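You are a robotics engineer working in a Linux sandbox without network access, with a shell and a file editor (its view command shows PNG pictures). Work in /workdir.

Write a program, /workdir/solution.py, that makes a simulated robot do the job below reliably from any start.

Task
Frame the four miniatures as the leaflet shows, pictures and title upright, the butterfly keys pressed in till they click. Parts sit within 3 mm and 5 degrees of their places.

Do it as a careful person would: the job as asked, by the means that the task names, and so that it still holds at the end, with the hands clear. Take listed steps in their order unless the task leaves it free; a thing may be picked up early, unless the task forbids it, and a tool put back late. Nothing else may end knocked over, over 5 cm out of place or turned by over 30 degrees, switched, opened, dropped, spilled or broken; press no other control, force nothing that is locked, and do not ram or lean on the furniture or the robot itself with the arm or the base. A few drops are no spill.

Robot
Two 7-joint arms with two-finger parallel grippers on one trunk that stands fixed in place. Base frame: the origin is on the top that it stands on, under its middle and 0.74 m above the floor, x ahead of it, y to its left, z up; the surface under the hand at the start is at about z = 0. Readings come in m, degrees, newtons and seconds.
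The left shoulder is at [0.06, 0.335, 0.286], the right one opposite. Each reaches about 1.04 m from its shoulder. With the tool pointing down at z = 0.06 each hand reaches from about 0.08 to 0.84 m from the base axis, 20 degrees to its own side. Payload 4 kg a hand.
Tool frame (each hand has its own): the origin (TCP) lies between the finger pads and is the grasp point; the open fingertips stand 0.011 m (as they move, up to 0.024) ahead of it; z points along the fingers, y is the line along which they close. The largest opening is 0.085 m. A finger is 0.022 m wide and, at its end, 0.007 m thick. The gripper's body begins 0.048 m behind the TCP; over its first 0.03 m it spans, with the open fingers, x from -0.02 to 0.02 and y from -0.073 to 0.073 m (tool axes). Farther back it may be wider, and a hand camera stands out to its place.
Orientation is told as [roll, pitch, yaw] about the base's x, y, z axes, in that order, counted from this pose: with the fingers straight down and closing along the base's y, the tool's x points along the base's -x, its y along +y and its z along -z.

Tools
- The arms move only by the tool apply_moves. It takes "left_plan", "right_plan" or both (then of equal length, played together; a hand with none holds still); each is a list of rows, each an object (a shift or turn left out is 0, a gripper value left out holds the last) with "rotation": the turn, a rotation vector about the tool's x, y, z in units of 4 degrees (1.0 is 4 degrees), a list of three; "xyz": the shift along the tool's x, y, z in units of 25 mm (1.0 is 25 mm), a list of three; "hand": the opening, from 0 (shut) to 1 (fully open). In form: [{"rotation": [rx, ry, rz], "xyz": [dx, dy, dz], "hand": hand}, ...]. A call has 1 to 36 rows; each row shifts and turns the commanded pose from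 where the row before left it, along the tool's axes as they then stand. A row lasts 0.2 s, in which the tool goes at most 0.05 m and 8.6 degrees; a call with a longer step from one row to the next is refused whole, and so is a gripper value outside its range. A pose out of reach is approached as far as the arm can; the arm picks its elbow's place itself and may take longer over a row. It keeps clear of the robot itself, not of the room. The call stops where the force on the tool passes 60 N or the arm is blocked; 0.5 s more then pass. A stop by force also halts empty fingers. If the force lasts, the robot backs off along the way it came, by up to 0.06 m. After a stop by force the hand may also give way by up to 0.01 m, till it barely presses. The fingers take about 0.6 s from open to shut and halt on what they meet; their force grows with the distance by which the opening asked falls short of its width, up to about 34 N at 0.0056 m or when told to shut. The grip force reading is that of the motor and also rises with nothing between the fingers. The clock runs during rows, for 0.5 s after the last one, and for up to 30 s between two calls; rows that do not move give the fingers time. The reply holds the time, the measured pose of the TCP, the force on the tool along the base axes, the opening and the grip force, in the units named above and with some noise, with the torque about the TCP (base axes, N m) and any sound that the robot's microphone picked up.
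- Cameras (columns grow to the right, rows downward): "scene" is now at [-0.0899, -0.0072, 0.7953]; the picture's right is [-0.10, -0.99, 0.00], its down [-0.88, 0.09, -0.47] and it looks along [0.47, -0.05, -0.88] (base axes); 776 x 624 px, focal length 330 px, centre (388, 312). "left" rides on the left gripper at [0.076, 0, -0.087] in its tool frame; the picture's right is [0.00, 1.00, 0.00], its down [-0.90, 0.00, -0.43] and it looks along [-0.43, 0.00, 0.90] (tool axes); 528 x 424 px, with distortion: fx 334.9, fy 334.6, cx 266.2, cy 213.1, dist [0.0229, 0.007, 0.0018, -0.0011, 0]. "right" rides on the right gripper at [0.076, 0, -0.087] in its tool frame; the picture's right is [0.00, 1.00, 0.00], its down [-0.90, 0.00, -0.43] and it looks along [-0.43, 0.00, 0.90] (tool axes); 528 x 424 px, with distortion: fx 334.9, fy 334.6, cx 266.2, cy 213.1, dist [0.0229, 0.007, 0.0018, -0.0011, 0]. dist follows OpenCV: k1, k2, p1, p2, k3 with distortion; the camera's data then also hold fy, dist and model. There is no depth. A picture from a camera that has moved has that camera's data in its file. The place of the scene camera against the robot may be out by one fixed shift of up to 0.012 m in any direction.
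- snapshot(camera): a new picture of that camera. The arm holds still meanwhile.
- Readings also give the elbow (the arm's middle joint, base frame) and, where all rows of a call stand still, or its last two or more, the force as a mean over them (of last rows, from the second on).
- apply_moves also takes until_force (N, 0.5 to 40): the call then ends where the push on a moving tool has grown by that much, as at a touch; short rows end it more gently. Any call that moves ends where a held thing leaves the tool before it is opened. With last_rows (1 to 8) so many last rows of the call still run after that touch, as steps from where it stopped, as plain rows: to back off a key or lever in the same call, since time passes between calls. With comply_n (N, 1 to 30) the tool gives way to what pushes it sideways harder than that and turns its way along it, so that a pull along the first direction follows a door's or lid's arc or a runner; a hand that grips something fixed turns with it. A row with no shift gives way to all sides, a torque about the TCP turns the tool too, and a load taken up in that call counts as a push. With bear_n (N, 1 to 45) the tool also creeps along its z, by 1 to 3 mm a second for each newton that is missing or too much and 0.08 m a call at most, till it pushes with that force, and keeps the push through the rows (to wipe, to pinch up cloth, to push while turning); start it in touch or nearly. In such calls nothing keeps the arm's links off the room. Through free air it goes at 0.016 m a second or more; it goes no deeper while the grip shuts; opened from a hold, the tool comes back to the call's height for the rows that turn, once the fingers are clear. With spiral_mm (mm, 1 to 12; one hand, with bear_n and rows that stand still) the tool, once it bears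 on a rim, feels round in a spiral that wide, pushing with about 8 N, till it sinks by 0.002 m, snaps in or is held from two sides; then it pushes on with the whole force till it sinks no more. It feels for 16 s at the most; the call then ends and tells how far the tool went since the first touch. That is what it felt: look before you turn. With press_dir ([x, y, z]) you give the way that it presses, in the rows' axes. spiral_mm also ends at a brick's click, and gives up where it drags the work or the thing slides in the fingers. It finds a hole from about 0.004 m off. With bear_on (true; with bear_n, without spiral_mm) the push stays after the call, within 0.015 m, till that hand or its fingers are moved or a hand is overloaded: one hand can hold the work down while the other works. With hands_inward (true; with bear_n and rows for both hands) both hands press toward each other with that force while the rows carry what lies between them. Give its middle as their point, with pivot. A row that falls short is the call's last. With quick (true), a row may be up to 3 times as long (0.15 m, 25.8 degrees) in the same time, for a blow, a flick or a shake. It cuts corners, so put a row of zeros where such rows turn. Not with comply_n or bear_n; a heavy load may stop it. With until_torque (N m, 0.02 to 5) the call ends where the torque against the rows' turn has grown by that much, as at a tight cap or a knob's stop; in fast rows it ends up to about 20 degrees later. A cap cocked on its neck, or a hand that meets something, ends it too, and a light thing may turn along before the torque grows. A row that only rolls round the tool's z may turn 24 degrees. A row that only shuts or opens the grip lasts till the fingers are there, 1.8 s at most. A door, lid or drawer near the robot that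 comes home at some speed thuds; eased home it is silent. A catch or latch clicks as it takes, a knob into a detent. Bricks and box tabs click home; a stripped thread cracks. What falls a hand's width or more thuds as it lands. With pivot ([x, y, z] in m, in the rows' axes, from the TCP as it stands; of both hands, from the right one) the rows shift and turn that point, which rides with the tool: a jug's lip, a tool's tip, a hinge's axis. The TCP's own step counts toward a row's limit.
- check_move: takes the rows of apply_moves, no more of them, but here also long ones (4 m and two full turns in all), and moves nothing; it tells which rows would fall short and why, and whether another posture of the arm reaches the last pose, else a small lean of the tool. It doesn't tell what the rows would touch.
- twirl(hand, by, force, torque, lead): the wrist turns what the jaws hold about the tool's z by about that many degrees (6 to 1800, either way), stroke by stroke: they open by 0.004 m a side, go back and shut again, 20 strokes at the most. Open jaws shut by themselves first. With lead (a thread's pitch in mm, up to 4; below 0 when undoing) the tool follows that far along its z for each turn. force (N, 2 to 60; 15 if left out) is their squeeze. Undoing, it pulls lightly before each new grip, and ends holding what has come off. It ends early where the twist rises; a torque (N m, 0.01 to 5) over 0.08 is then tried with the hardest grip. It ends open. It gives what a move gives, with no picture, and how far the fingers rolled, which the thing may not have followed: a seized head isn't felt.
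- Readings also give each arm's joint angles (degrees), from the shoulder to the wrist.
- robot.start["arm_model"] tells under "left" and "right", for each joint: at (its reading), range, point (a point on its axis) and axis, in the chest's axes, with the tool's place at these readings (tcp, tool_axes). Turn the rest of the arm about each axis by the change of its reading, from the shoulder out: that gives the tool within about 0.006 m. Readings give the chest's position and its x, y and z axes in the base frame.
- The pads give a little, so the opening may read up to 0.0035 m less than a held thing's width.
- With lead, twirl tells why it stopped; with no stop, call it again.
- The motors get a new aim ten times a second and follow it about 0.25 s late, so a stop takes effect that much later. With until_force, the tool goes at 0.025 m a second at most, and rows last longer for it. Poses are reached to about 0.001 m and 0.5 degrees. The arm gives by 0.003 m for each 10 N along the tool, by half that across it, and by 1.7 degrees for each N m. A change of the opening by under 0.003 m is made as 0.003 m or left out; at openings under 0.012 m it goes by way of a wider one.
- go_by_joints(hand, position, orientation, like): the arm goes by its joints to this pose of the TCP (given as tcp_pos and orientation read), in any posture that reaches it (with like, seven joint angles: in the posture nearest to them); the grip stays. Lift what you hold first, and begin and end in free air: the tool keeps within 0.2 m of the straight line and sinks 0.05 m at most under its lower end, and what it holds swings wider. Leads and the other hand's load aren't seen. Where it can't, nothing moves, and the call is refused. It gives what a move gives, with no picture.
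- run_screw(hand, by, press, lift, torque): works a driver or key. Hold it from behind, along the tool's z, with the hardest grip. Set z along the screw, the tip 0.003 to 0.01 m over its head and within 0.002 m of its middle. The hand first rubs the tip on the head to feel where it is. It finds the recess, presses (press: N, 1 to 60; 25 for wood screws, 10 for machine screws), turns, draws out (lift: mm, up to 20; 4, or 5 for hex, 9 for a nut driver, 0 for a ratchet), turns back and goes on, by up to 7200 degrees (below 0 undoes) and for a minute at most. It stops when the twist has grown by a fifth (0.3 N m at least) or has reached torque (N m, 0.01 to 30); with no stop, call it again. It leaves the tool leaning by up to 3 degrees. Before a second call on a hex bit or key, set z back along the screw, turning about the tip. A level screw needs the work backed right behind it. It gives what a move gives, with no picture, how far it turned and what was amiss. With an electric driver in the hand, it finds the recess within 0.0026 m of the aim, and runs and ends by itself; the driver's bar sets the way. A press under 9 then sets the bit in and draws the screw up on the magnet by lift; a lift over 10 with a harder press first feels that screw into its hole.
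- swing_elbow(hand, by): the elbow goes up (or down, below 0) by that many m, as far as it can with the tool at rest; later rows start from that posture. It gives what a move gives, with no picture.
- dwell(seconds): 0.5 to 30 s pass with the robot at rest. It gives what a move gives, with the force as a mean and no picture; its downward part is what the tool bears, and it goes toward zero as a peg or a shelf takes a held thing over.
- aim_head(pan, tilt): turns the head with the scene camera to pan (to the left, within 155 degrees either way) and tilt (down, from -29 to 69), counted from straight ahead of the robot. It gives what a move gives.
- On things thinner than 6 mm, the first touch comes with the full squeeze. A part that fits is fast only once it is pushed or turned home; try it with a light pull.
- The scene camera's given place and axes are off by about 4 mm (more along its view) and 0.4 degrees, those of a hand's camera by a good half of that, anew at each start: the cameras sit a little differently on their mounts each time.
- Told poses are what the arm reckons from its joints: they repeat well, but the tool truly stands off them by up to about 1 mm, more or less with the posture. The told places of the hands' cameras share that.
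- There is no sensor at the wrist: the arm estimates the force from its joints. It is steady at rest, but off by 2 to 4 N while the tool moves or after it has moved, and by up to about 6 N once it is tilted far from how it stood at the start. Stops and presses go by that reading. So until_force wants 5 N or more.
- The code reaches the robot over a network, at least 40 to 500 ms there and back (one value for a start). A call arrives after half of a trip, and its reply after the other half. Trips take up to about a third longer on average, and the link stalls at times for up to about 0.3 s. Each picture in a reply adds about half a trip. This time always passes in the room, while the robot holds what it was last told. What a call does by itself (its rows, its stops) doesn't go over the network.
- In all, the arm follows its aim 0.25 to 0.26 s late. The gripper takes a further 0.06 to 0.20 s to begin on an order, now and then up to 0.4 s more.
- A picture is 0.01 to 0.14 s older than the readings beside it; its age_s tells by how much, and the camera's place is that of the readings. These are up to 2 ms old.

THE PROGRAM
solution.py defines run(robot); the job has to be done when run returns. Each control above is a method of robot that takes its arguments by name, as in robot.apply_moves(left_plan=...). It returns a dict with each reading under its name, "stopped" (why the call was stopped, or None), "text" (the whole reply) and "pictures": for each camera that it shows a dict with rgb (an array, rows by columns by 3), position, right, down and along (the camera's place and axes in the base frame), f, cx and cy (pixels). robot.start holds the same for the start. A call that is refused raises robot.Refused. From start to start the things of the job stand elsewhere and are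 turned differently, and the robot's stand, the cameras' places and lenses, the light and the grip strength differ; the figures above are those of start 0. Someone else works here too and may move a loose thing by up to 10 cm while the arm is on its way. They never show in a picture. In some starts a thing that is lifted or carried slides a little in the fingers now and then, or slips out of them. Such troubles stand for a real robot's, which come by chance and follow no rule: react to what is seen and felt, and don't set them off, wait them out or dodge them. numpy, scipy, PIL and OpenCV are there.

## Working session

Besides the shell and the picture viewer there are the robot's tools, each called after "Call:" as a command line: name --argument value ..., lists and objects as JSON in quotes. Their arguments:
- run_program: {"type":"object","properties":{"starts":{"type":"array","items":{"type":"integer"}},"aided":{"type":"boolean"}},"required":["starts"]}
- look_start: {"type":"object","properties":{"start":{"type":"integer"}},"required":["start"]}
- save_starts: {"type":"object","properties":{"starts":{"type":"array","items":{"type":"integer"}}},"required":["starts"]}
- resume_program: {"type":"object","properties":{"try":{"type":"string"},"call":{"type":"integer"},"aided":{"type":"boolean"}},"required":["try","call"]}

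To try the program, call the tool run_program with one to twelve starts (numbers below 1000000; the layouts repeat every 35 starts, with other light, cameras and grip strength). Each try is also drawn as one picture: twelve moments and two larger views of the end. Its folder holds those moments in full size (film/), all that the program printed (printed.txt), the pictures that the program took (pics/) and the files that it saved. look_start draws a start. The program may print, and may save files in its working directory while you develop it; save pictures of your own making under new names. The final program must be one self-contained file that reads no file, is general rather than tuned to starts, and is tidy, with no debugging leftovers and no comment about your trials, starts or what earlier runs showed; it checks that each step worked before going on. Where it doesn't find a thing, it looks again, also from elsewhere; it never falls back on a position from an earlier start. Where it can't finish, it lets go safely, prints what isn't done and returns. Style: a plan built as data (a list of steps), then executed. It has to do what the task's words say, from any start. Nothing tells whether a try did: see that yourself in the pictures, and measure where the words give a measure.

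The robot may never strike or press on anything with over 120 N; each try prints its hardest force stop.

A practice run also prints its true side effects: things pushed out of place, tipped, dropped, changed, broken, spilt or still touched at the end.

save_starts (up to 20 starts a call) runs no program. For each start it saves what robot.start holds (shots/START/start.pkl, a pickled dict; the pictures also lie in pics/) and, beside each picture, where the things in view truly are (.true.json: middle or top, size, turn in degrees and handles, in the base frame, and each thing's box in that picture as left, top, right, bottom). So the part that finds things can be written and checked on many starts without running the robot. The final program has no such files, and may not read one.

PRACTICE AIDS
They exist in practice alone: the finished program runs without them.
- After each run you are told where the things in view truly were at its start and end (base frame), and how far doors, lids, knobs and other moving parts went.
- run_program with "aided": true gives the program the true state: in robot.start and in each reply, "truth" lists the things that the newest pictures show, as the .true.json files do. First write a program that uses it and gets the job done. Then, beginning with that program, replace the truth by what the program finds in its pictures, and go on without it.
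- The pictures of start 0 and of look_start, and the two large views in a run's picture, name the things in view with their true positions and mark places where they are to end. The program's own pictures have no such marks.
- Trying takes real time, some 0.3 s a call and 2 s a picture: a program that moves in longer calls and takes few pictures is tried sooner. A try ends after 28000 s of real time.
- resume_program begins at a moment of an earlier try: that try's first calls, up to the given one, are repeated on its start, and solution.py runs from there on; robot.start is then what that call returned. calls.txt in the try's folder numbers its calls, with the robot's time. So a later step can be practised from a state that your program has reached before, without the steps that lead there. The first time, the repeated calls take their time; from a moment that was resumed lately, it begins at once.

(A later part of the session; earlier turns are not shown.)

Call:
run_program --starts '[11,13,14,15,16,17,18,19]' --aided true

```text
start 11: the program ran to its end; ended at 1358 s after 562 calls; force stops 0; side effects: none; picture: runs/015_start11/film.png
truly, at the start (base frame, m): green miniature painting middle [0.194, -0.092, 0.006], turned 174.0 degrees; yellow miniature painting middle [0.501, -0.469, 0.006], turned 79.0 degrees; red miniature painting middle [0.408, -0.569, 0.006], turned 149.0 degrees; blue miniature painting middle [0.479, -0.031, 0.006], turned -161.0 degrees; pinned moulding middle [0.191, -0.674, 0.016], turned -176.0 degrees; moulding middle [0.223, 0.037, 0.011], turned 177.0 degrees; moulding middle [0.21, -0.45, 0.011], turned -180.0 degrees; moulding middle [0.132, 0.147, 0.011], turned 25.0 degrees; title plate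 middle [0.466, -0.682, 0.005], turned 165.0 degrees; butterfly key middle [0.317, -0.114, 0.007], turned -16.0 degrees; butterfly key middle [0.404, 0.082, 0.007], turned 57.0 degrees; butterfly key middle [0.162, -0.018, 0.007], turned 5.0 degrees; butterfly key middle [0.359, -0.049, 0.007], turned 166.0 degrees; leaflet middle [0.657, -0.243, 0.133], turned -89.0 degrees; sketchbook middle [0.355, -0.825, 0.009], turned -95.0 degrees; masking tape roll middle [0.675, -0.84, 0.012], turned -90.0 degrees
truly, at the end (base frame, m): green miniature painting middle [0.38, -0.235, 0.021], turned -90.0 degrees; yellow miniature painting middle [0.38, -0.307, 0.021], turned -90.0 degrees; red miniature painting middle [0.308, -0.234, 0.021], turned -90.0 degrees; blue miniature painting middle [0.308, -0.307, 0.021], turned -90.0 degrees; pinned moulding middle [0.248, -0.271, 0.031], turned -90.0 degrees; moulding middle [0.44, -0.271, 0.026], turned 90.0 degrees; moulding middle [0.345, -0.175, 0.026], turned -180.0 degrees; moulding middle [0.344, -0.367, 0.026], turned 0.0 degrees; title plate middle [0.248, -0.271, 0.042], turned -91.0 degrees; butterfly key middle [0.44, -0.175, 0.034], turned -91.0 degrees; butterfly key middle [0.44, -0.367, 0.034], turned 0.0 degrees; butterfly key middle [0.249, -0.175, 0.034], turned -180.0 degrees; butterfly key middle [0.248, -0.367, 0.034], turned 90.0 degrees; sketchbook middle [0.355, -0.825, 0.009], turned -95.0 degrees
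fit the yellow miniature: the yellow miniature slipped out of the fingers
fit the blue miniature: the blue miniature slipped out of the fingers
fit the blue miniature: the blue miniature slipped out of the fingers
fit the right moulding: the moulding slipped out of the fingers
upset butterfly key [163.89, -29.7, 5.78, 70.0, 0.0, 90.0]
fit the bottom left key: the butterfly key lies on another face than it seemed
fit the bottom left key: the butterfly key slipped out of the fingers
upset title plate [485.0, -673.93, 8.46, 70.0, 0.0, -180.0]
fit the title plate: the title plate slipped out of the fingers
fit the title plate: the title plate is out of reach
The miniatures are framed.
calls 562 sim 1357.6 real 1572

start 13: the program ran to its end; ended at 809 s after 367 calls; force stops 0; side effects: none; picture: runs/015_start13/film.png
truly, at the start (base frame, m): green miniature painting middle [0.32, -0.075, 0.006], turned -87.0 degrees; yellow miniature painting middle [0.234, -0.437, 0.006], turned 78.0 degrees; red miniature painting middle [0.499, -0.46, 0.006], turned 138.0 degrees; blue miniature painting middle [0.499, -0.089, 0.006], turned -8.0 degrees; pinned moulding middle [0.179, -0.663, 0.016], turned -166.0 degrees; moulding middle [0.401, 0.055, 0.011], turned 11.0 degrees; moulding middle [0.193, -0.52, 0.011], turned 174.0 degrees; moulding middle [0.441, 0.16, 0.011], turned -5.0 degrees; title plate middle [0.464, -0.583, 0.005], turned -114.0 degrees; butterfly key middle [0.155, -0.154, 0.007], turned -146.0 degrees; butterfly key middle [0.155, -0.062, 0.007], turned -145.0 degrees; butterfly key middle [0.561, -0.018, 0.007], turned 8.0 degrees; butterfly key middle [0.137, -0.009, 0.007], turned 105.0 degrees; sketchbook middle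 [0.355, -0.825, 0.009], turned -95.0 degrees; frame back middle [0.345, -0.27, 0.015], turned -90.0 degrees; leaflet middle [0.666, -0.311, 0.133], turned -89.0 degrees
truly, at the end (base frame, m): green miniature painting middle [0.381, -0.234, 0.021], turned -90.0 degrees; yellow miniature painting middle [0.381, -0.307, 0.021], turned -90.0 degrees; red miniature painting middle [0.309, -0.234, 0.021], turned -90.0 degrees; blue miniature painting middle [0.309, -0.307, 0.021], turned -90.0 degrees; pinned moulding middle [0.248, -0.271, 0.031], turned -90.0 degrees; moulding middle [0.345, -0.367, 0.026], turned 0.0 degrees; moulding middle [0.345, -0.174, 0.026], turned -180.0 degrees; moulding middle [0.441, -0.27, 0.026], turned 90.0 degrees; title plate middle [0.248, -0.271, 0.042], turned -90.0 degrees; butterfly key middle [0.249, -0.175, 0.034], turned -180.0 degrees; butterfly key middle [0.249, -0.367, 0.034], turned 89.0 degrees; butterfly key middle [0.441, -0.366, 0.034], turned 0.0 degrees; butterfly key middle [0.441, -0.174, 0.034], turned 90.0 degrees; sketchbook middle [0.355, -0.825, 0.009], turned -95.0 degrees
upset butterfly key [170.0, -30.68, 0.0, 0.0, 0.0, 0.0]
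upset title plate [485.0, -586.46, 8.46, 70.0, 0.0, 0.0]
The miniatures are framed.
calls 367 sim 808.9 real 1023

start 14: the program ran to its end; ended at 1619 s after 796 calls; force stops 0; side effects: none; picture: runs/015_start14/film.png
truly, at the start (base frame, m): green miniature painting middle [0.141, 0.095, 0.006], turned -99.0 degrees; yellow miniature painting middle [0.48, -0.276, 0.006], turned -133.0 degrees; red miniature painting middle [0.288, -0.312, 0.006], turned 162.0 degrees; blue miniature painting middle [0.503, 0.104, 0.006], turned -140.0 degrees; pinned moulding middle [0.327, -0.494, 0.016], turned 7.0 degrees; moulding middle [0.411, 0.186, 0.011], turned 4.0 degrees; moulding middle [0.298, -0.387, 0.011], turned -5.0 degrees; moulding middle [0.246, 0.349, 0.011], turned 160.0 degrees; title plate middle [0.594, -0.38, 0.005], turned 146.0 degrees; butterfly key middle [0.521, -0.175, 0.007], turned 155.0 degrees; butterfly key middle [0.195, -0.032, 0.007], turned -78.0 degrees; butterfly key middle [0.258, -0.224, 0.007], turned 156.0 degrees; butterfly key middle [0.217, 0.186, 0.007], turned -94.0 degrees; leaflet middle [0.669, -0.07, 0.133], turned -90.0 degrees; frame back middle [0.345, -0.07, 0.015], turned -90.0 degrees
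truly, at the end (base frame, m): green miniature painting middle [0.38, -0.035, 0.021], turned -90.0 degrees; yellow miniature painting middle [0.381, -0.106, 0.021], turned -90.0 degrees; red miniature painting middle [0.309, -0.035, 0.021], turned -90.0 degrees; blue miniature painting middle [0.309, -0.106, 0.021], turned -90.0 degrees; pinned moulding middle [0.249, -0.071, 0.031], turned -90.0 degrees; moulding middle [0.345, -0.167, 0.026], turned 0.0 degrees; moulding middle [0.441, -0.07, 0.026], turned 90.0 degrees; moulding middle [0.345, 0.025, 0.026], turned -180.0 degrees; title plate middle [0.249, -0.071, 0.042], turned -90.0 degrees; butterfly key middle [0.249, 0.025, 0.034], turned 180.0 degrees; butterfly key middle [0.249, -0.167, 0.034], turned 90.0 degrees; sketchbook middle [0.355, -0.625, 0.009], turned -95.0 degrees; shut pencil case middle [0.365, 0.485, 0.017], turned -82.0 degrees
fit the yellow miniature: the yellow miniature slipped out of the fingers
fit the yellow miniature: no yellow miniature is to be found
fit the yellow miniature: no yellow miniature is to be found
upset butterfly key [485.0, -303.76, 5.78, 70.0, 0.0, 0.0]
upset title plate [485.0, -385.64, 8.46, 70.0, 0.0, 0.0]
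fit the title plate: the title plate slipped out of the fingers
The miniatures are framed.
calls 796 sim 1619.1 real 2051

start 15: the program ran to its end; ended at 751 s after 375 calls; force stops 0; side effects: none; picture: runs/015_start15/film.png
truly, at the start (base frame, m): green miniature painting middle [0.174, 0.042, 0.006], turned 54.0 degrees; yellow miniature painting middle [0.449, -0.073, 0.006], turned 31.0 degrees; red miniature painting middle [0.345, -0.084, 0.006], turned 87.0 degrees; blue miniature painting middle [0.506, 0.306, 0.006], turned 52.0 degrees; pinned moulding middle [0.352, -0.293, 0.016], turned 0.0 degrees; moulding middle [0.381, 0.421, 0.011], turned -3.0 degrees; moulding middle [0.306, -0.189, 0.011], turned -10.0 degrees; moulding middle [0.288, 0.556, 0.011], turned -22.0 degrees; title plate middle [0.566, -0.187, 0.005], turned -59.0 degrees; butterfly key middle [0.185, 0.329, 0.007], turned -84.0 degrees; butterfly key middle [0.165, 0.151, 0.007], turned 124.0 degrees; butterfly key middle [0.492, 0.017, 0.007], turned -81.0 degrees; butterfly key middle [0.344, 0.352, 0.007], turned -80.0 degrees; frame back middle [0.345, 0.13, 0.015], turned -90.0 degrees; shut pencil case middle [0.365, 0.685, 0.017], turned -82.0 degrees; leaflet middle [0.667, 0.125, 0.133], turned -92.0 degrees
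truly, at the end (base frame, m): green miniature painting middle [0.382, 0.166, 0.021], turned -90.0 degrees; yellow miniature painting middle [0.382, 0.095, 0.021], turned -90.0 degrees; red miniature painting middle [0.309, 0.166, 0.021], turned -90.0 degrees; blue miniature painting middle [0.309, 0.094, 0.021], turned -90.0 degrees; pinned moulding middle [0.25, 0.13, 0.031], turned -90.0 degrees; moulding middle [0.346, 0.034, 0.026], turned 0.0 degrees; moulding middle [0.442, 0.13, 0.026], turned 90.0 degrees; moulding middle [0.346, 0.226, 0.026], turned 180.0 degrees; title plate middle [0.25, 0.13, 0.042], turned -89.0 degrees; butterfly key middle [0.442, 0.226, 0.034], turned -90.0 degrees; butterfly key middle [0.25, 0.034, 0.034], turned 90.0 degrees; butterfly key middle [0.25, 0.227, 0.034], turned 179.0 degrees; butterfly key middle [0.442, 0.034, 0.034], turned -180.0 degrees; shut pencil case middle [0.365, 0.685, 0.017], turned -82.0 degrees; sketchbook middle [0.355, -0.765, 0.009], turned -85.0 degrees
upset: the fingers did not close on the butterfly key
upset butterfly key [440.0, -104.03, 5.78, 70.0, 0.0, 0.0]
upset title plate [485.0, -190.13, 0.0, 0.0, 0.0, 0.0]
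The miniatures are framed.
calls 375 sim 750.8 real 959

start 16: the program ran to its end; ended at 753 s after 368 calls; force stops 0; side effects: none; picture: runs/015_start16/film.png
truly, at the start (base frame, m): green miniature painting middle [0.241, 0.394, 0.006], turned -7.0 degrees; yellow miniature painting middle [0.52, 0.3, 0.006], turned -161.0 degrees; red miniature painting middle [0.506, 0.082, 0.006], turned 2.0 degrees; blue miniature painting middle [0.449, 0.517, 0.006], turned 158.0 degrees; pinned moulding middle [0.4, -0.184, 0.016], turned 1.0 degrees; moulding middle [0.078, 0.494, 0.011], turned -172.0 degrees; moulding middle [0.198, -0.059, 0.011], turned 139.0 degrees; moulding middle [0.444, 0.645, 0.011], turned -14.0 degrees; title plate middle [0.534, -0.084, 0.005], turned -77.0 degrees; butterfly key middle [0.513, 0.379, 0.007], turned 75.0 degrees; butterfly key middle [0.122, 0.179, 0.007], turned 161.0 degrees; butterfly key middle [0.147, 0.119, 0.007], turned -138.0 degrees; butterfly key middle [0.351, 0.458, 0.007], turned 44.0 degrees; frame back middle [0.345, 0.23, 0.015], turned -90.0 degrees; leaflet middle [0.669, 0.23, 0.133], turned -90.0 degrees; sketchbook middle [0.355, -0.325, 0.009], turned -95.0 degrees
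truly, at the end (base frame, m): green miniature painting middle [0.381, 0.267, 0.021], turned -90.0 degrees; yellow miniature painting middle [0.381, 0.195, 0.021], turned -90.0 degrees; red miniature painting middle [0.309, 0.267, 0.021], turned -90.0 degrees; blue miniature painting middle [0.309, 0.195, 0.021], turned -90.0 degrees; pinned moulding middle [0.249, 0.231, 0.031], turned -90.0 degrees; moulding middle [0.345, 0.326, 0.026], turned 180.0 degrees; moulding middle [0.441, 0.23, 0.026], turned 90.0 degrees; moulding middle [0.345, 0.134, 0.026], turned 0.0 degrees; title plate middle [0.249, 0.231, 0.042], turned -90.0 degrees; butterfly key middle [0.442, 0.326, 0.034], turned 90.0 degrees; butterfly key middle [0.249, 0.135, 0.034], turned 90.0 degrees; butterfly key middle [0.249, 0.327, 0.034], turned 180.0 degrees; butterfly key middle [0.441, 0.134, 0.034], turned 0.0 degrees; sketchbook middle [0.355, -0.665, 0.009], turned -85.0 degrees; shut pencil case middle [0.365, 0.785, 0.017], turned -82.0 degrees
upset butterfly key [170.0, -10.39, 0.0, 0.0, 0.0, 0.0]
upset title plate [485.0, -86.16, 8.46, 70.0, 0.0, 0.0]
The miniatures are framed.
calls 368 sim 753.4 real 962

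start 17: the program ran to its end; ended at 994 s after 418 calls; force stops 0; side effects: none; picture: runs/015_start17/film.png
truly, at the start (base frame, m): green miniature painting middle [0.126, 0.0, 0.006], turned 133.0 degrees; yellow miniature painting middle [0.296, -0.285, 0.006], turned -58.0 degrees; red miniature painting middle [0.514, -0.004, 0.006], turned -106.0 degrees; blue miniature painting middle [0.292, 0.38, 0.006], turned 18.0 degrees; pinned moulding middle [0.635, -0.445, 0.016], turned 51.0 degrees; moulding middle [0.391, 0.207, 0.011], turned 25.0 degrees; moulding middle [0.346, -0.422, 0.011], turned 22.0 degrees; moulding middle [0.335, 0.305, 0.011], turned 0.0 degrees; title plate middle [0.397, -0.289, 0.005], turned -115.0 degrees; butterfly key middle [0.322, 0.099, 0.007], turned 26.0 degrees; butterfly key middle [0.244, 0.095, 0.007], turned 133.0 degrees; butterfly key middle [0.117, 0.179, 0.007], turned -162.0 degrees; butterfly key middle [0.403, 0.111, 0.007], turned 178.0 degrees; frame back middle [0.345, -0.07, 0.015], turned -90.0 degrees; leaflet middle [0.671, -0.064, 0.133], turned -90.0 degrees; shut pencil case middle [0.365, 0.485, 0.017], turned -82.0 degrees
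truly, at the end (base frame, m): green miniature painting middle [0.381, -0.034, 0.021], turned -90.0 degrees; yellow miniature painting middle [0.381, -0.106, 0.021], turned -90.0 degrees; red miniature painting middle [0.309, -0.034, 0.021], turned -90.0 degrees; blue miniature painting middle [0.309, -0.106, 0.021], turned -90.0 degrees; pinned moulding middle [0.619, -0.435, 0.016], turned 48.0 degrees; moulding middle [0.391, 0.207, 0.011], turned 25.0 degrees; moulding middle [0.346, -0.422, 0.011], turned 22.0 degrees; moulding middle [0.335, 0.305, 0.011], turned 0.0 degrees; title plate middle [0.397, -0.289, 0.005], turned -115.0 degrees; butterfly key middle [0.322, 0.099, 0.007], turned 26.0 degrees; butterfly key middle [0.244, 0.095, 0.007], turned 133.0 degrees; butterfly key middle [0.117, 0.179, 0.007], turned -162.0 degrees; butterfly key middle [0.403, 0.111, 0.007], turned 178.0 degrees; sketchbook middle [0.355, -0.625, 0.009], turned -95.0 degrees; shut pencil case middle [0.365, 0.485, 0.017], turned -82.0 degrees
fit the blue miniature: the blue miniature slipped out of the fingers
fit the pinned moulding: the moulding slipped out of the fingers
fit the pinned moulding: the moulding slipped out of the fingers
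fit the pinned moulding: the moulding is out of reach
fit the pinned moulding: the moulding is out of reach
fit the pinned moulding: no moulding is to be found
fit the pinned moulding: the moulding is out of reach
fit the pinned moulding: the moulding is out of reach
fit the pinned moulding: the moulding is out of reach
Not done: fit the pinned moulding; fit the right moulding; fit the top moulding; fit the left moulding; fit the top right key; press the top right key; fit the top left key; press the top left key; upset; fit the bottom left key; press the bottom left key; fit the bottom right key; press the bottom right key; upset; fit the title plate; look over the frame
calls 418 sim 993.5 real 1268

start 18: the program ran to its end; ended at 1255 s after 533 calls; force stops 0; side effects: none; picture: runs/015_start18/film.png
truly, at the start (base frame, m): green miniature painting middle [0.574, 0.217, 0.006], turned -107.0 degrees; yellow miniature painting middle [0.513, -0.016, 0.006], turned 21.0 degrees; red miniature painting middle [0.526, -0.384, 0.006], turned -135.0 degrees; blue miniature painting middle [0.479, 0.168, 0.006], turned -87.0 degrees; pinned moulding middle [0.207, -0.444, 0.016], turned -7.0 degrees; moulding middle [0.332, 0.231, 0.011], turned 0.0 degrees; moulding middle [0.437, -0.257, 0.011], turned -157.0 degrees; moulding middle [0.295, 0.387, 0.011], turned -177.0 degrees; title plate middle [0.18, -0.154, 0.005], turned 96.0 degrees; butterfly key middle [0.317, 0.095, 0.007], turned -151.0 degrees; butterfly key middle [0.346, 0.16, 0.007], turned 36.0 degrees; butterfly key middle [0.438, 0.078, 0.007], turned -3.0 degrees; frame back middle [0.345, -0.07, 0.015], turned -90.0 degrees; leaflet middle [0.669, -0.07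, 0.133], turned -90.0 degrees; shut pencil case middle [0.365, 0.485, 0.017], turned -82.0 degrees; brush tin middle [0.688, 0.517, 0.101], turned -90.0 degrees
truly, at the end (base frame, m): green miniature painting middle [0.381, -0.035, 0.021], turned -90.0 degrees; yellow miniature painting middle [0.381, -0.107, 0.021], turned -90.0 degrees; red miniature painting middle [0.309, -0.034, 0.021], turned -90.0 degrees; blue miniature painting middle [0.31, -0.107, 0.021], turned -90.0 degrees; pinned moulding middle [0.249, -0.07, 0.031], turned -90.0 degrees; moulding middle [0.345, -0.167, 0.026], turned 0.0 degrees; moulding middle [0.345, 0.026, 0.026], turned 180.0 degrees; moulding middle [0.441, -0.071, 0.026], turned 90.0 degrees; title plate middle [0.249, -0.071, 0.042], turned -89.0 degrees; butterfly key middle [0.249, 0.026, 0.034], turned 180.0 degrees; butterfly key middle [0.249, -0.166, 0.034], turned 91.0 degrees; butterfly key middle [0.441, 0.025, 0.034], turned 90.0 degrees; butterfly key middle [0.441, -0.167, 0.034], turned 0.0 degrees; sketchbook middle [0.355, -0.625, 0.009], turned -95.0 degrees; shut pencil case middle [0.365, 0.485, 0.017], turned -82.0 degrees
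upset butterfly key [305.0, 175.76, 5.78, 70.0, 0.0, 0.0]
upset title plate [165.77, -310.35, 8.46, 70.0, 0.0, 90.0]
fit the title plate: the title plate lies on another face than it seemed
The miniatures are framed.
calls 533 sim 1254.4 real 1419

start 19: the program ran to its end; ended at 723 s after 344 calls; force stops 0; side effects: none; picture: runs/015_start19/film.png
truly, at the start (base frame, m): green miniature painting middle [0.378, 0.146, 0.006], turned 157.0 degrees; yellow miniature painting middle [0.198, -0.271, 0.006], turned -1.0 degrees; red miniature painting middle [0.498, -0.281, 0.006], turned -48.0 degrees; blue miniature painting middle [0.483, 0.2, 0.006], turned 102.0 degrees; pinned moulding middle [0.347, -0.345, 0.016], turned 111.0 degrees; moulding middle [0.269, 0.247, 0.011], turned 2.0 degrees; moulding middle [0.602, -0.461, 0.011], turned 103.0 degrees; moulding middle [0.338, 0.325, 0.011], turned -9.0 degrees; title plate middle [0.505, -0.044, 0.005], turned 124.0 degrees; butterfly key middle [0.211, 0.19, 0.007], turned -153.0 degrees; butterfly key middle [0.483, 0.128, 0.007], turned 28.0 degrees; butterfly key middle [0.112, 0.222, 0.007], turned -48.0 degrees; butterfly key middle [0.279, 0.13, 0.007], turned -3.0 degrees; frame back middle [0.345, -0.07, 0.015], turned -90.0 degrees; leaflet middle [0.669, -0.07, 0.133], turned -90.0 degrees; shut pencil case middle [0.365, 0.485, 0.017], turned -82.0 degrees
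truly, at the end (base frame, m): green miniature painting middle [0.381, -0.035, 0.021], turned -90.0 degrees; yellow miniature painting middle [0.38, -0.106, 0.021], turned -90.0 degrees; red miniature painting middle [0.308, -0.035, 0.021], turned -90.0 degrees; blue miniature painting middle [0.308, -0.107, 0.021], turned -90.0 degrees; pinned moulding middle [0.249, -0.071, 0.031], turned -90.0 degrees; moulding middle [0.345, 0.026, 0.026], turned -180.0 degrees; moulding middle [0.441, -0.07, 0.026], turned 90.0 degrees; moulding middle [0.345, -0.166, 0.026], turned 0.0 degrees; title plate middle [0.249, -0.071, 0.042], turned -90.0 degrees; butterfly key middle [0.249, 0.025, 0.034], turned -180.0 degrees; butterfly key middle [0.441, 0.026, 0.034], turned -90.0 degrees; butterfly key middle [0.249, -0.167, 0.034], turned 90.0 degrees; butterfly key middle [0.441, -0.166, 0.034], turned 0.0 degrees; sketchbook middle [0.355, -0.625, 0.009], turned -95.0 degrees; shut pencil case middle [0.365, 0.485, 0.017], turned -82.0 degrees
fit the top left key: the butterfly key slipped out of the fingers
upset butterfly key [215.0, 170.36, 0.0, 0.0, 0.0, 0.0]
upset title plate [485.0, 170.36, 0.0, 0.0, 0.0, 0.0]
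The miniatures are framed.
calls 344 sim 723.3 real 937
```

```bash
cd /workdir && cat parts/a_geometry.py parts/b_shapes.py parts/c_vision.py
```

```text
"""Frames the four miniatures: pictures, mouldings, butterfly keys and title plate.

Lengths are in mm and angles in degrees; a pose is a 4 x 4 matrix in the robot's base frame.
A part's own frame has its origin under its middle, x along its length and y towards the top
of its picture or title.  The board's frame has its origin on the middle of the frame back.
"""
import collections
import contextlib
import itertools
import math
from dataclasses import dataclass, replace

import cv2
import numpy as np
from scipy.optimize import least_squares, linear_sum_assignment
from scipy.spatial.transform import Rotation


# ---------------------------------------------------------------- poses

def pose(x=0.0, y=0.0, z=0.0, roll=0.0, pitch=0.0, yaw=0.0):
    sr, sp, sy = (math.sin(math.radians(a)) for a in (roll, pitch, yaw))
    cr, cp, cy = (math.cos(math.radians(a)) for a in (roll, pitch, yaw))
    return np.array([[cy * cp, cy * sp * sr - sy * cr, cy * sp * cr + sy * sr, x],
                     [sy * cp, sy * sp * sr + cy * cr, sy * sp * cr - cy * sr, y],
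                     [-sp, cp * sr, cp * cr, z],
                     [0.0, 0.0, 0.0, 1.0]])


def inv(T):
    out = np.eye(4)
    out[:3, :3] = T[:3, :3].T
    out[:3, 3] = -T[:3, :3].T @ T[:3, 3]
    return out


def carry(T, points):
    return np.asarray(points, float) @ T[:3, :3].T + T[:3, 3]


def raised(T, height):
    return pose(z=height) @ T


def yaw_of(T):
    return math.degrees(math.atan2(T[1, 0], T[0, 0]))


def lean_of(T):
    return math.degrees(math.acos(np.clip(T[2, 2], -1, 1)))


def turn_between(A, B):
    """The rotation vector, in A's axes, that takes A's orientation to B's."""
    return np.degrees(Rotation.from_matrix(A[:3, :3].T @ B[:3, :3]).as_rotvec())


def apart(A, B):
    """Distance and angle between two poses."""
    return np.linalg.norm(A[:3, 3] - B[:3, 3]), np.linalg.norm(turn_between(A, B))


def between(A, B, share):
    out = np.eye(4)
    out[:3, :3] = A[:3, :3] @ Rotation.from_rotvec(np.radians(turn_between(A, B)) * share).as_matrix()
    out[:3, 3] = A[:3, 3] + (B[:3, 3] - A[:3, 3]) * share
    return out


def nearest_on(path, point):
    """The pose on a chain of poses that lies nearest to a point."""
    poses = [between(A, B, share) for A, B in zip(path, path[1:]) for share in np.linspace(0, 1, 13)]
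    return min(poses, key=lambda T: math.dist(T[:3, 3], point))


def box(xs, ys, zs):
    return np.array(list(itertools.product(xs, ys, zs)), float)


def rectangle(length, width):
    return np.array([(-1, -1), (1, -1), (1, 1), (-1, 1)]) * (length / 2, width / 2)


# ---------------------------------------------------------------- shapes

class Prism:
    """An upright solid with a counter-clockwise outline, seen by its edges.

    Its foot may be smaller than its top by `chamfer`, and its top may sink to the middle by `sag`."""

    def __init__(self, outline, height, spacing, foot_weight=0.3, chamfer=0.0, sag=0.0, most=200):
        self.outline, self.height, self.foot_weight = np.array(outline, float), height, foot_weight
        self.half = abs(self.outline).max(axis=0)
        self.radius = np.linalg.norm(self.outline, axis=1).max()
        points, along = [], []
        for a, b in zip(self.outline, np.roll(self.outline, -1, axis=0)):
            length = np.linalg.norm(b - a)
            for s in np.linspace(1.3, length - 1.3, min(most, max(2, round(length / spacing)))):
                x, y = a + (b - a) * s / length
                points.append([x, y, height - sag * (1 - abs(x) / self.half[0])])
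                along.append([*((b - a) / length), 0.0])
        self.points, self.along = np.array(points), np.array(along)
        self.outward = np.cross(self.along, (0, 0, 1))
        self.feet = self.points * (1, 1, 0) - chamfer * self.outward
        hull = cv2.convexHull(self.outline.astype(np.float32))
        self.exposed = np.array([cv2.pointPolygonTest(hull, (p[0], p[1]), True) < 3.2 for p in points])
        self.corners = np.array([(x, y, z) for x, y in hull[:, 0] for z in (0, height)])
        grid = box(*(np.arange(-half, half, max(1.5, self.radius / 25)) for half in self.half), [height])
        self.face = grid[self.depth(grid) > 1.2]

    def depth(self, points):
        """How far inside the outline each point lies; below zero outside."""
        contour = self.outline.astype(np.float32)
        return np.array([cv2.pointPolygonTest(contour, (p[0], p[1]), True) for p in points])

    def edges(self, eye):
        """Points, directions and weights of the edges that show from `eye`."""
        sight = eye - self.points
        side_px = 335 * self.height * (sight * self.outward).sum(axis=1) / (sight ** 2).sum(axis=1)
        foot = (side_px > 3) & self.exposed & (self.foot_weight > 0)
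        weight = np.where((side_px > 0.5) & (side_px <= 3), 0.3, 1.0)
        return (np.vstack([self.points, self.feet[foot]]), np.vstack([self.along, self.along[foot]]),
                np.concatenate([weight, np.full(foot.sum(), self.foot_weight)]))


class Round:
    """A peg or pin, given as rings of (radius, height) and seen by its silhouette."""

    def __init__(self, *rings):
        self.rings = np.array(rings, float)
        angles = np.radians(np.arange(0, 360, 22.5))
        self.outward = np.column_stack([np.cos(angles), np.sin(angles)])

    def edges(self, eye):
        shear = self.outward @ (-eye[:2] / eye[2])
        ring = self.rings[np.argmax(self.rings[:, 0] + np.outer(shear, self.rings[:, 1]), axis=1)]
        along = np.column_stack([-self.outward[:, 1], self.outward[:, 0], np.zeros(len(ring))])
        return np.column_stack([self.outward * ring[:, :1], ring[:, 1]]), along, np.ones(len(ring))


class Group:
    """Several shapes, each with its pose."""

    def __init__(self, members):
        self.members = list(members)

    def edges(self, eye):
        found = [(T, *shape.edges(carry(inv(T), eye))) for shape, T in self.members]
        return (np.vstack([carry(T, points) for T, points, _, _ in found]),
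                np.vstack([along @ T[:3, :3].T for T, _, along, _ in found]),
                np.concatenate([weight for _, _, _, weight in found]))


def mirrored(right_half):
    return list(right_half) + [(-x, y) for x, y in reversed(right_half)]


def butterfly(length, width, waist):
    return [(side * x, side * y) for side in (1, -1) for x, y in ((length / 2, width / 2), (0, waist / 2), (-length / 2, width / 2))]


MINIATURE = Prism(rectangle(56, 56), 12, 3.0)
MOULDING = Prism(mirrored([(111.4, -16), (98.7, -3.3), (93.0, -13.1), (83.5, -3.8), (93.4, 2.0), (79.4, 16)]), 22, 3.0)
MOULDING_TOP = Prism(MOULDING.outline, 22, 1.5, foot_weight=0)
KEY = Prism(butterfly(22, 12.3, 6.0), 13, 1.2, chamfer=0.7)
KEY_UPSIDE_DOWN = Prism(butterfly(20.6, 10.8, 4.7), 13, 1.2, chamfer=-0.7)
KEY_ON_SIDE = Prism(rectangle(22, 12.8), 12.4, 1.2, foot_weight=0, sag=3.1)
KEY_ON_END = Prism(rectangle(12.6, 12.6), 22, 1.0, foot_weight=0)
RECESS = Prism(butterfly(23, 13.4, 7), 9.5, 1.0, foot_weight=0)
PLATE = Prism(rectangle(76, 18), 9, 2.0)
PLATE_ON_SIDE = Prism(rectangle(76, 9), 18, 2.0, foot_weight=0.6)
JIG_BASE = Prism(rectangle(259, 259), 6, 6.0, foot_weight=0)
JIG_RIM = Prism(rectangle(241.6, 241.6), 12, 6.0, foot_weight=0)
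BOARD = Prism(rectangle(224, 224), 15, 6.0, foot_weight=0)
LEAFLET_FOOT = Prism(rectangle(420, 24), 0, 8.0)
PEG = Round((3, 0), (3, 7), (2, 9))
PEGS = [pose(yaw=side) @ pose(x, -96) for side in (0, 90, 180, 270) for x in (-50, 50)]
PINS = [(Round((1.5, 31)), pose(x)) for x in (-31, 31)]
HOLES = Group((Round((2.5, PLATE.height)), T) for _, T in PINS)
# What is measured of a part in the fingers stresses the features that fix it along the jaws.
IN_HAND = {MINIATURE: MINIATURE,
           MOULDING: Prism(MOULDING.outline, 22, 1.5, most=50),
           KEY: Prism(KEY.outline, 13, 1.2, foot_weight=1, chamfer=0.7),
           PLATE: Group([(PLATE, pose()), (HOLES, pose())])}

# A colour is one or more ranges of log(R/G), log(B/G) and log(G), each counted from the bench's own colour.
ANY = (-9, 9)
GLARE = ((0.07, 0.50), (-1.1, 0.12), (0.15, 9))
COLOURS = {
    'green': [((-9, -0.10), (-9, -0.28), ANY)],
    'yellow': [((0.10, 0.60), (-9, -0.80), (-0.1, 9))],
    'red': [((0.72, 9), (-9, 0.15), ANY)],
    'blue': [((-9, 0.10), (0.25, 9), (-1.0, 9))],
    'dark wood': [((0.24, 0.85), (-0.32, 0.30), (-9, -0.12))],
    'pale wood': [((0.15, 0.48), (-0.40, 0.02), (-0.15, 9)), GLARE],
    'brass': [((0.17, 0.55), (-1.1, -0.30), (-0.55, 9)), GLARE],
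    'black': [((-0.1, 0.35), (-0.1, 0.5), (-9, -0.45))],
    'paper': [((0.04, 0.35), (0.0, 0.35), (-0.05, 9))],
}


# ---------------------------------------------------------------- seeing

def told_pose(picture):
    T = pose(*(1000 * np.array(picture['position'])))
    T[:3, :3] = Rotation.from_matrix(np.array([picture['right'], picture['down'], picture['along']]).T).as_matrix()
    return T


class View:
    """One picture and the pose of the camera that took it."""

    def __init__(self, picture, camera):
        self.pose = camera
        self.focal = np.array([picture['f'], picture.get('fy', picture['f'])])
        self.centre = np.array([picture['cx'], picture['cy']])
        self.dist = picture.get('dist', (0, 0, 0, 0, 0))
        self.image = np.asarray(picture['rgb'], np.float32)
        self.free = np.zeros(self.image.shape[:2], np.uint8)
        self.free[3:-3, 3:-3] = 1
        red, green, blue = np.moveaxis(np.log(cv2.GaussianBlur(self.image, (0, 0), 0.7) + 4), 2, 0)
        tones = np.dstack([red - green, blue - green, green])
        self.tones = tones - self.bench_tone(tones[::4, ::4].reshape(-1, 3))

    @staticmethod
    def bench_tone(tones):
        """The commonest greenish colour in the picture."""
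        greenness = -tones[:, 0] - tones[:, 1]
        tones = tones[(greenness > 0.2) & (greenness < 0.62) & (tones[:, 2] > 4.0)]
        if len(tones) < 50:
            return np.array([-0.14, -0.2, 5.0], np.float32)
        counts, a, b = np.histogram2d(tones[:, 0], tones[:, 1], bins=50, range=[(-0.6, 0.4), (-0.7, 0.3)])
        i, j = np.unravel_index(cv2.GaussianBlur(counts, (0, 0), 1).argmax(), counts.shape)
        near = np.hypot(tones[:, 0] - a[i] - 0.01, tones[:, 1] - b[j] - 0.01) < 0.06
        return np.median(tones[near], axis=0)

    def pixels(self, points):
        """Where points given in the camera's frame show."""
        depth = np.maximum(points[..., 2], 1.0)
        x, y = np.clip(points[..., 0] / depth, -3, 3), np.clip(points[..., 1] / depth, -3, 3)
        k1, k2, p1, p2, k3 = self.dist
        r2 = x * x + y * y
        gain = 1 + r2 * (k1 + r2 * (k2 + r2 * k3))
        return np.stack([x * gain + 2 * p1 * x * y + p2 * (r2 + 2 * x * x),
                         y * gain + 2 * p2 * x * y + p1 * (r2 + 2 * y * y)], axis=-1) * self.focal + self.centre

    def project(self, points):
        return self.pixels(carry(inv(self.pose), points))

    @staticmethod
    def sample(image, pixels, mode=cv2.INTER_LINEAR):
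        grid = pixels.astype(np.float32)
        if grid.ndim == 2:
            return cv2.remap(image, grid[None], None, mode)[0]
        return cv2.remap(image, grid, None, mode)

    def shows(self, pixels):
        return self.sample(self.free, pixels, cv2.INTER_NEAREST) > 0

    def hide(self, corners, margin=3):
        """Marks what a convex solid covers as not to be used."""
        hull = cv2.convexHull(self.project(corners).round().astype(np.int32))
        cv2.fillConvexPoly(self.free, hull, 0)
        cv2.polylines(self.free, [hull], True, 0, 2 * margin)

    def coloured(self, colour, pixels):
        """How well the picture has this colour at these pixels, from 0 to 1."""
        tones = self.sample(self.tones, pixels)
        inside = [np.minimum(tones - low, high - tones).min(axis=-1) for low, high in np.swapaxes(COLOURS[colour], 1, 2)]
        return np.clip(np.max(inside, axis=0) / 0.08 + 0.5, 0, 1)

    def brightness(self, T, xs, ys, z):
        """The picture's brightness on a grid in the frame T; rows follow ys."""
        grid = box(xs, ys, [z]).reshape(len(xs), len(ys), 3).swapaxes(0, 1)
        return self.sample(self.image, self.project(carry(T, grid))).mean(axis=-1)

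    def trace(self, shape, T, reach):
        """Finds the edges of a shape with pose T in the camera's frame, up to `reach` pixels off."""
        points, along, weight = shape.edges(inv(T)[:3, 3])
        at = self.pixels(carry(T, points))
        tangent = self.pixels(carry(T, points + 0.1 * along)) - at
        tangent /= np.linalg.norm(tangent, axis=1, keepdims=True) + 1e-9
        normal = tangent[:, ::-1] * (1, -1)
        keep = self.shows(at)
        if not keep.any():
            return points[keep], normal[keep], at[keep], weight[keep], weight[keep], 0.0
        seen = weight[keep].sum() / weight.sum()
        points, weight, at, tangent, normal = (v[keep] for v in (points, weight, at, tangent, normal))
        offsets = np.arange(-reach - 1, reach + 1.1, 0.5)
        line = at[:, None] + offsets[:, None] * normal[:, None]
        profile = sum(self.sample(self.image, line + s * tangent[:, None], cv2.INTER_CUBIC) for s in (-1, 0, 1)) / 3
        slope = np.sqrt(((profile[:, 2:] - profile[:, :-2]) ** 2).mean(axis=2))
        before, middle, after = slope[:, :-2], slope[:, 1:-1], slope[:, 2:]
        offsets = offsets[2:-2]
        peaks = np.where((middle >= before) & (middle > after), middle, 0)
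        rows = np.arange(len(points))
        best = np.argmax(np.sqrt(peaks) * np.exp(-0.5 * (offsets / reach) ** 2), axis=1)
        before, middle, after = before[rows, best], middle[rows, best], after[rows, best]
        shift = offsets[best] + np.clip(0.25 * (before - after) / np.minimum(before - 2 * middle + after, -1e-6), -0.25, 0.25)
        contrast = peaks[rows, best] / (profile.mean(axis=(1, 2)) + 30)
        return points, normal, at + shift[:, None] * normal, weight, np.clip((contrast - 0.02) / 0.04, 0, 1), seen


@dataclass
class Sighting:
    pose: np.ndarray
    support: float = 0.0    # share of the visible edges that the picture has
    seen: float = 0.0       # share of the edges that is visible


def fit_edges(views, shape, guess, sigma, x):
    """Moves the shape by x = (shift, turn), expected within `sigma` of zero, onto its edges."""
    starts = [inv(view.pose) @ guess for view in views]
    for reach in (4, 2.5, 1.5, 1.5):
        traces = [view.trace(shape, start @ pose(*x), reach) for view, start in zip(views, starts)]
        weight, strength = (np.concatenate([trace[i] for trace in traces]) for i in (3, 4))
        if len(weight) < 8:
            return Sighting(guess)

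        def misses(x):
            return np.concatenate([((view.pixels(carry(start @ pose(*x), points)) - found) * normal).sum(axis=1)
                                   for view, start, (points, normal, found, *_) in zip(views, starts, traces)])

        miss = misses(x)
        slopes = np.column_stack([(misses(x + 0.01 * step) - miss) / 0.01 for step in np.eye(6)])
        change = np.zeros(6)
        for scale in (reach, reach / 2, reach / 3, reach / 3):
            w = 200 * weight / weight.sum() * strength / (1 + ((miss + slopes @ change) / scale) ** 2) ** 2
            change = np.linalg.solve(slopes.T @ (slopes * w[:, None]) + np.diag(sigma ** -2),
                                     -slopes.T @ (miss * w) - x / sigma ** 2)
        x = x + change
    support = (weight * strength * np.exp(-0.5 * (misses(x) / 0.7) ** 2)).sum() / weight.sum()
    return Sighting(guess @ pose(*x), support, np.mean([trace[5] for trace in traces]))


# How far a fit may stray from its guess: shifts along, then turns about, x, y and z.
LYING = (20, 20, 0.05, 0.02, 0.02, 20)
ASKEW = (20, 20, 15, 15, 15, 20)


def refine(views, shape, guess, sigma=LYING, rings=(2,), heights=(0,)):
    """The best edge fit that is found from the guess and from rings of starts round it."""
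    shifts = [(0, 0)] + [(radius * math.cos(a), radius * math.sin(a)) for radius in rings
                         for a in np.linspace(0, 2 * math.pi, max(6, round(1.5 * radius)), endpoint=False)]
    fits = [fit_edges(views, shape, guess, np.array(sigma, float), np.array([x, y, z, 0, 0, 0.0]))
            for x, y in shifts for z in heights]
    return max(fits, key=lambda sighting: sighting.support)


def colour_share(view, prism, colour, T):
    pixels = view.project(carry(T, prism.face))
    shown = view.shows(pixels)
    return float(view.coloured(colour, pixels)[shown].mean()) if shown.any() else 0.0


def weakest_side(view, prism, T):
    """The support that the picture gives to the least supported visible side of a prism."""
    local = inv(view.pose) @ T
    points, normal, found, weight, strength, _ = view.trace(prism, local, 2)
    misses = ((view.pixels(carry(local, points)) - found) * normal).sum(axis=1)
    agreement = strength * np.exp(-0.5 * misses ** 2)
    across = points[:, :2] / prism.half
    side = np.argmax(np.hstack([across, -across]), axis=1)
    return min((np.average(agreement[side == i], weights=weight[side == i]) for i in range(4) if (side == i).sum() > 3), default=0)


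def stencil(prism, yaw, step, size):
    """What the top of a prism looks like to `sweep`: edge directions, its face and a ring round it."""
    T, out = pose(yaw=yaw), np.zeros((size, size, 4), np.float32)
    cells = np.round(carry(T, prism.points)[:, :2] / step).astype(int) + size // 2
    normal = prism.outward @ T[:3, :3].T
    angle = 2 * np.arctan2(normal[:, 1], normal[:, 0])
    np.add.at(out, (cells[:, 1], cells[:, 0], 0), np.cos(angle) / len(cells))
    np.add.at(out, (cells[:, 1], cells[:, 0], 1), np.sin(angle) / len(cells))
    ring = (prism.points + 14 * prism.outward)[prism.exposed]
    for channel, points in ((2, prism.face), (3, ring)):
        cells = np.round(carry(T, points)[:, :2] / step).astype(int) + size // 2
        np.add.at(out, (cells[:, 1], cells[:, 0], channel), 1 / len(cells))
    return out


def sweep(view, prism, colour, centre, half, step, yaws, floor=0.0, count=4):
    """The likeliest poses, with scores, of a prism that lies at height `floor` within `half` of `centre`."""
    pad = math.ceil((prism.radius + 15) / step)
    xs, ys = (centre[i] + step * np.arange(-round(half[i] / step) - pad, round(half[i] / step) + pad + 1) for i in (0, 1))
    pixels = view.project(np.dstack([*np.meshgrid(xs, ys), np.full((len(ys), len(xs)), floor + prism.height)]))
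    shown = view.shows(pixels)
    image = np.log(view.sample(cv2.GaussianBlur(view.image, (0, 0), 0.8), pixels) + 20)
    gx, gy = (cv2.Sobel(image, cv2.CV_32F, i, 1 - i) / 8 for i in (1, 0))
    scale = shown / ((gx * gx + gy * gy).sum(axis=2) + 0.06 ** 2)
    tint = view.coloured(colour, pixels) * shown
    features = np.dstack([(gx * gx - gy * gy).sum(axis=2) * scale, 2 * (gx * gy).sum(axis=2) * scale,
                          0.7 * tint, -0.5 * tint]).astype(np.float32)
    scores = np.array([cv2.matchTemplate(features, stencil(prism, yaw, step, 2 * pad + 1), cv2.TM_CCORR) for yaw in yaws])
    scores *= cv2.dilate(tint, np.ones((9, 9)))[pad:-pad, pad:-pad] > 0.5
    found = []
    for _ in range(count):
        k, j, i = np.unravel_index(scores.argmax(), scores.shape)
        T = pose(xs[i + pad], ys[j + pad], floor, yaw=yaws[k])
        found.append((float(scores[k, j, i]), T))
        taken = np.zeros(scores.shape[1:], np.uint8)
        hull = cv2.convexHull(((carry(T, prism.corners)[:, :2] - (xs[pad], ys[pad])) / step).round().astype(np.int32))
        cv2.fillConvexPoly(taken, hull, 1)
        cv2.polylines(taken, [hull], True, 1, round(2 * (prism.half.min() + 4) / step))
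        scores[:, taken > 0] = -1
    return found
```

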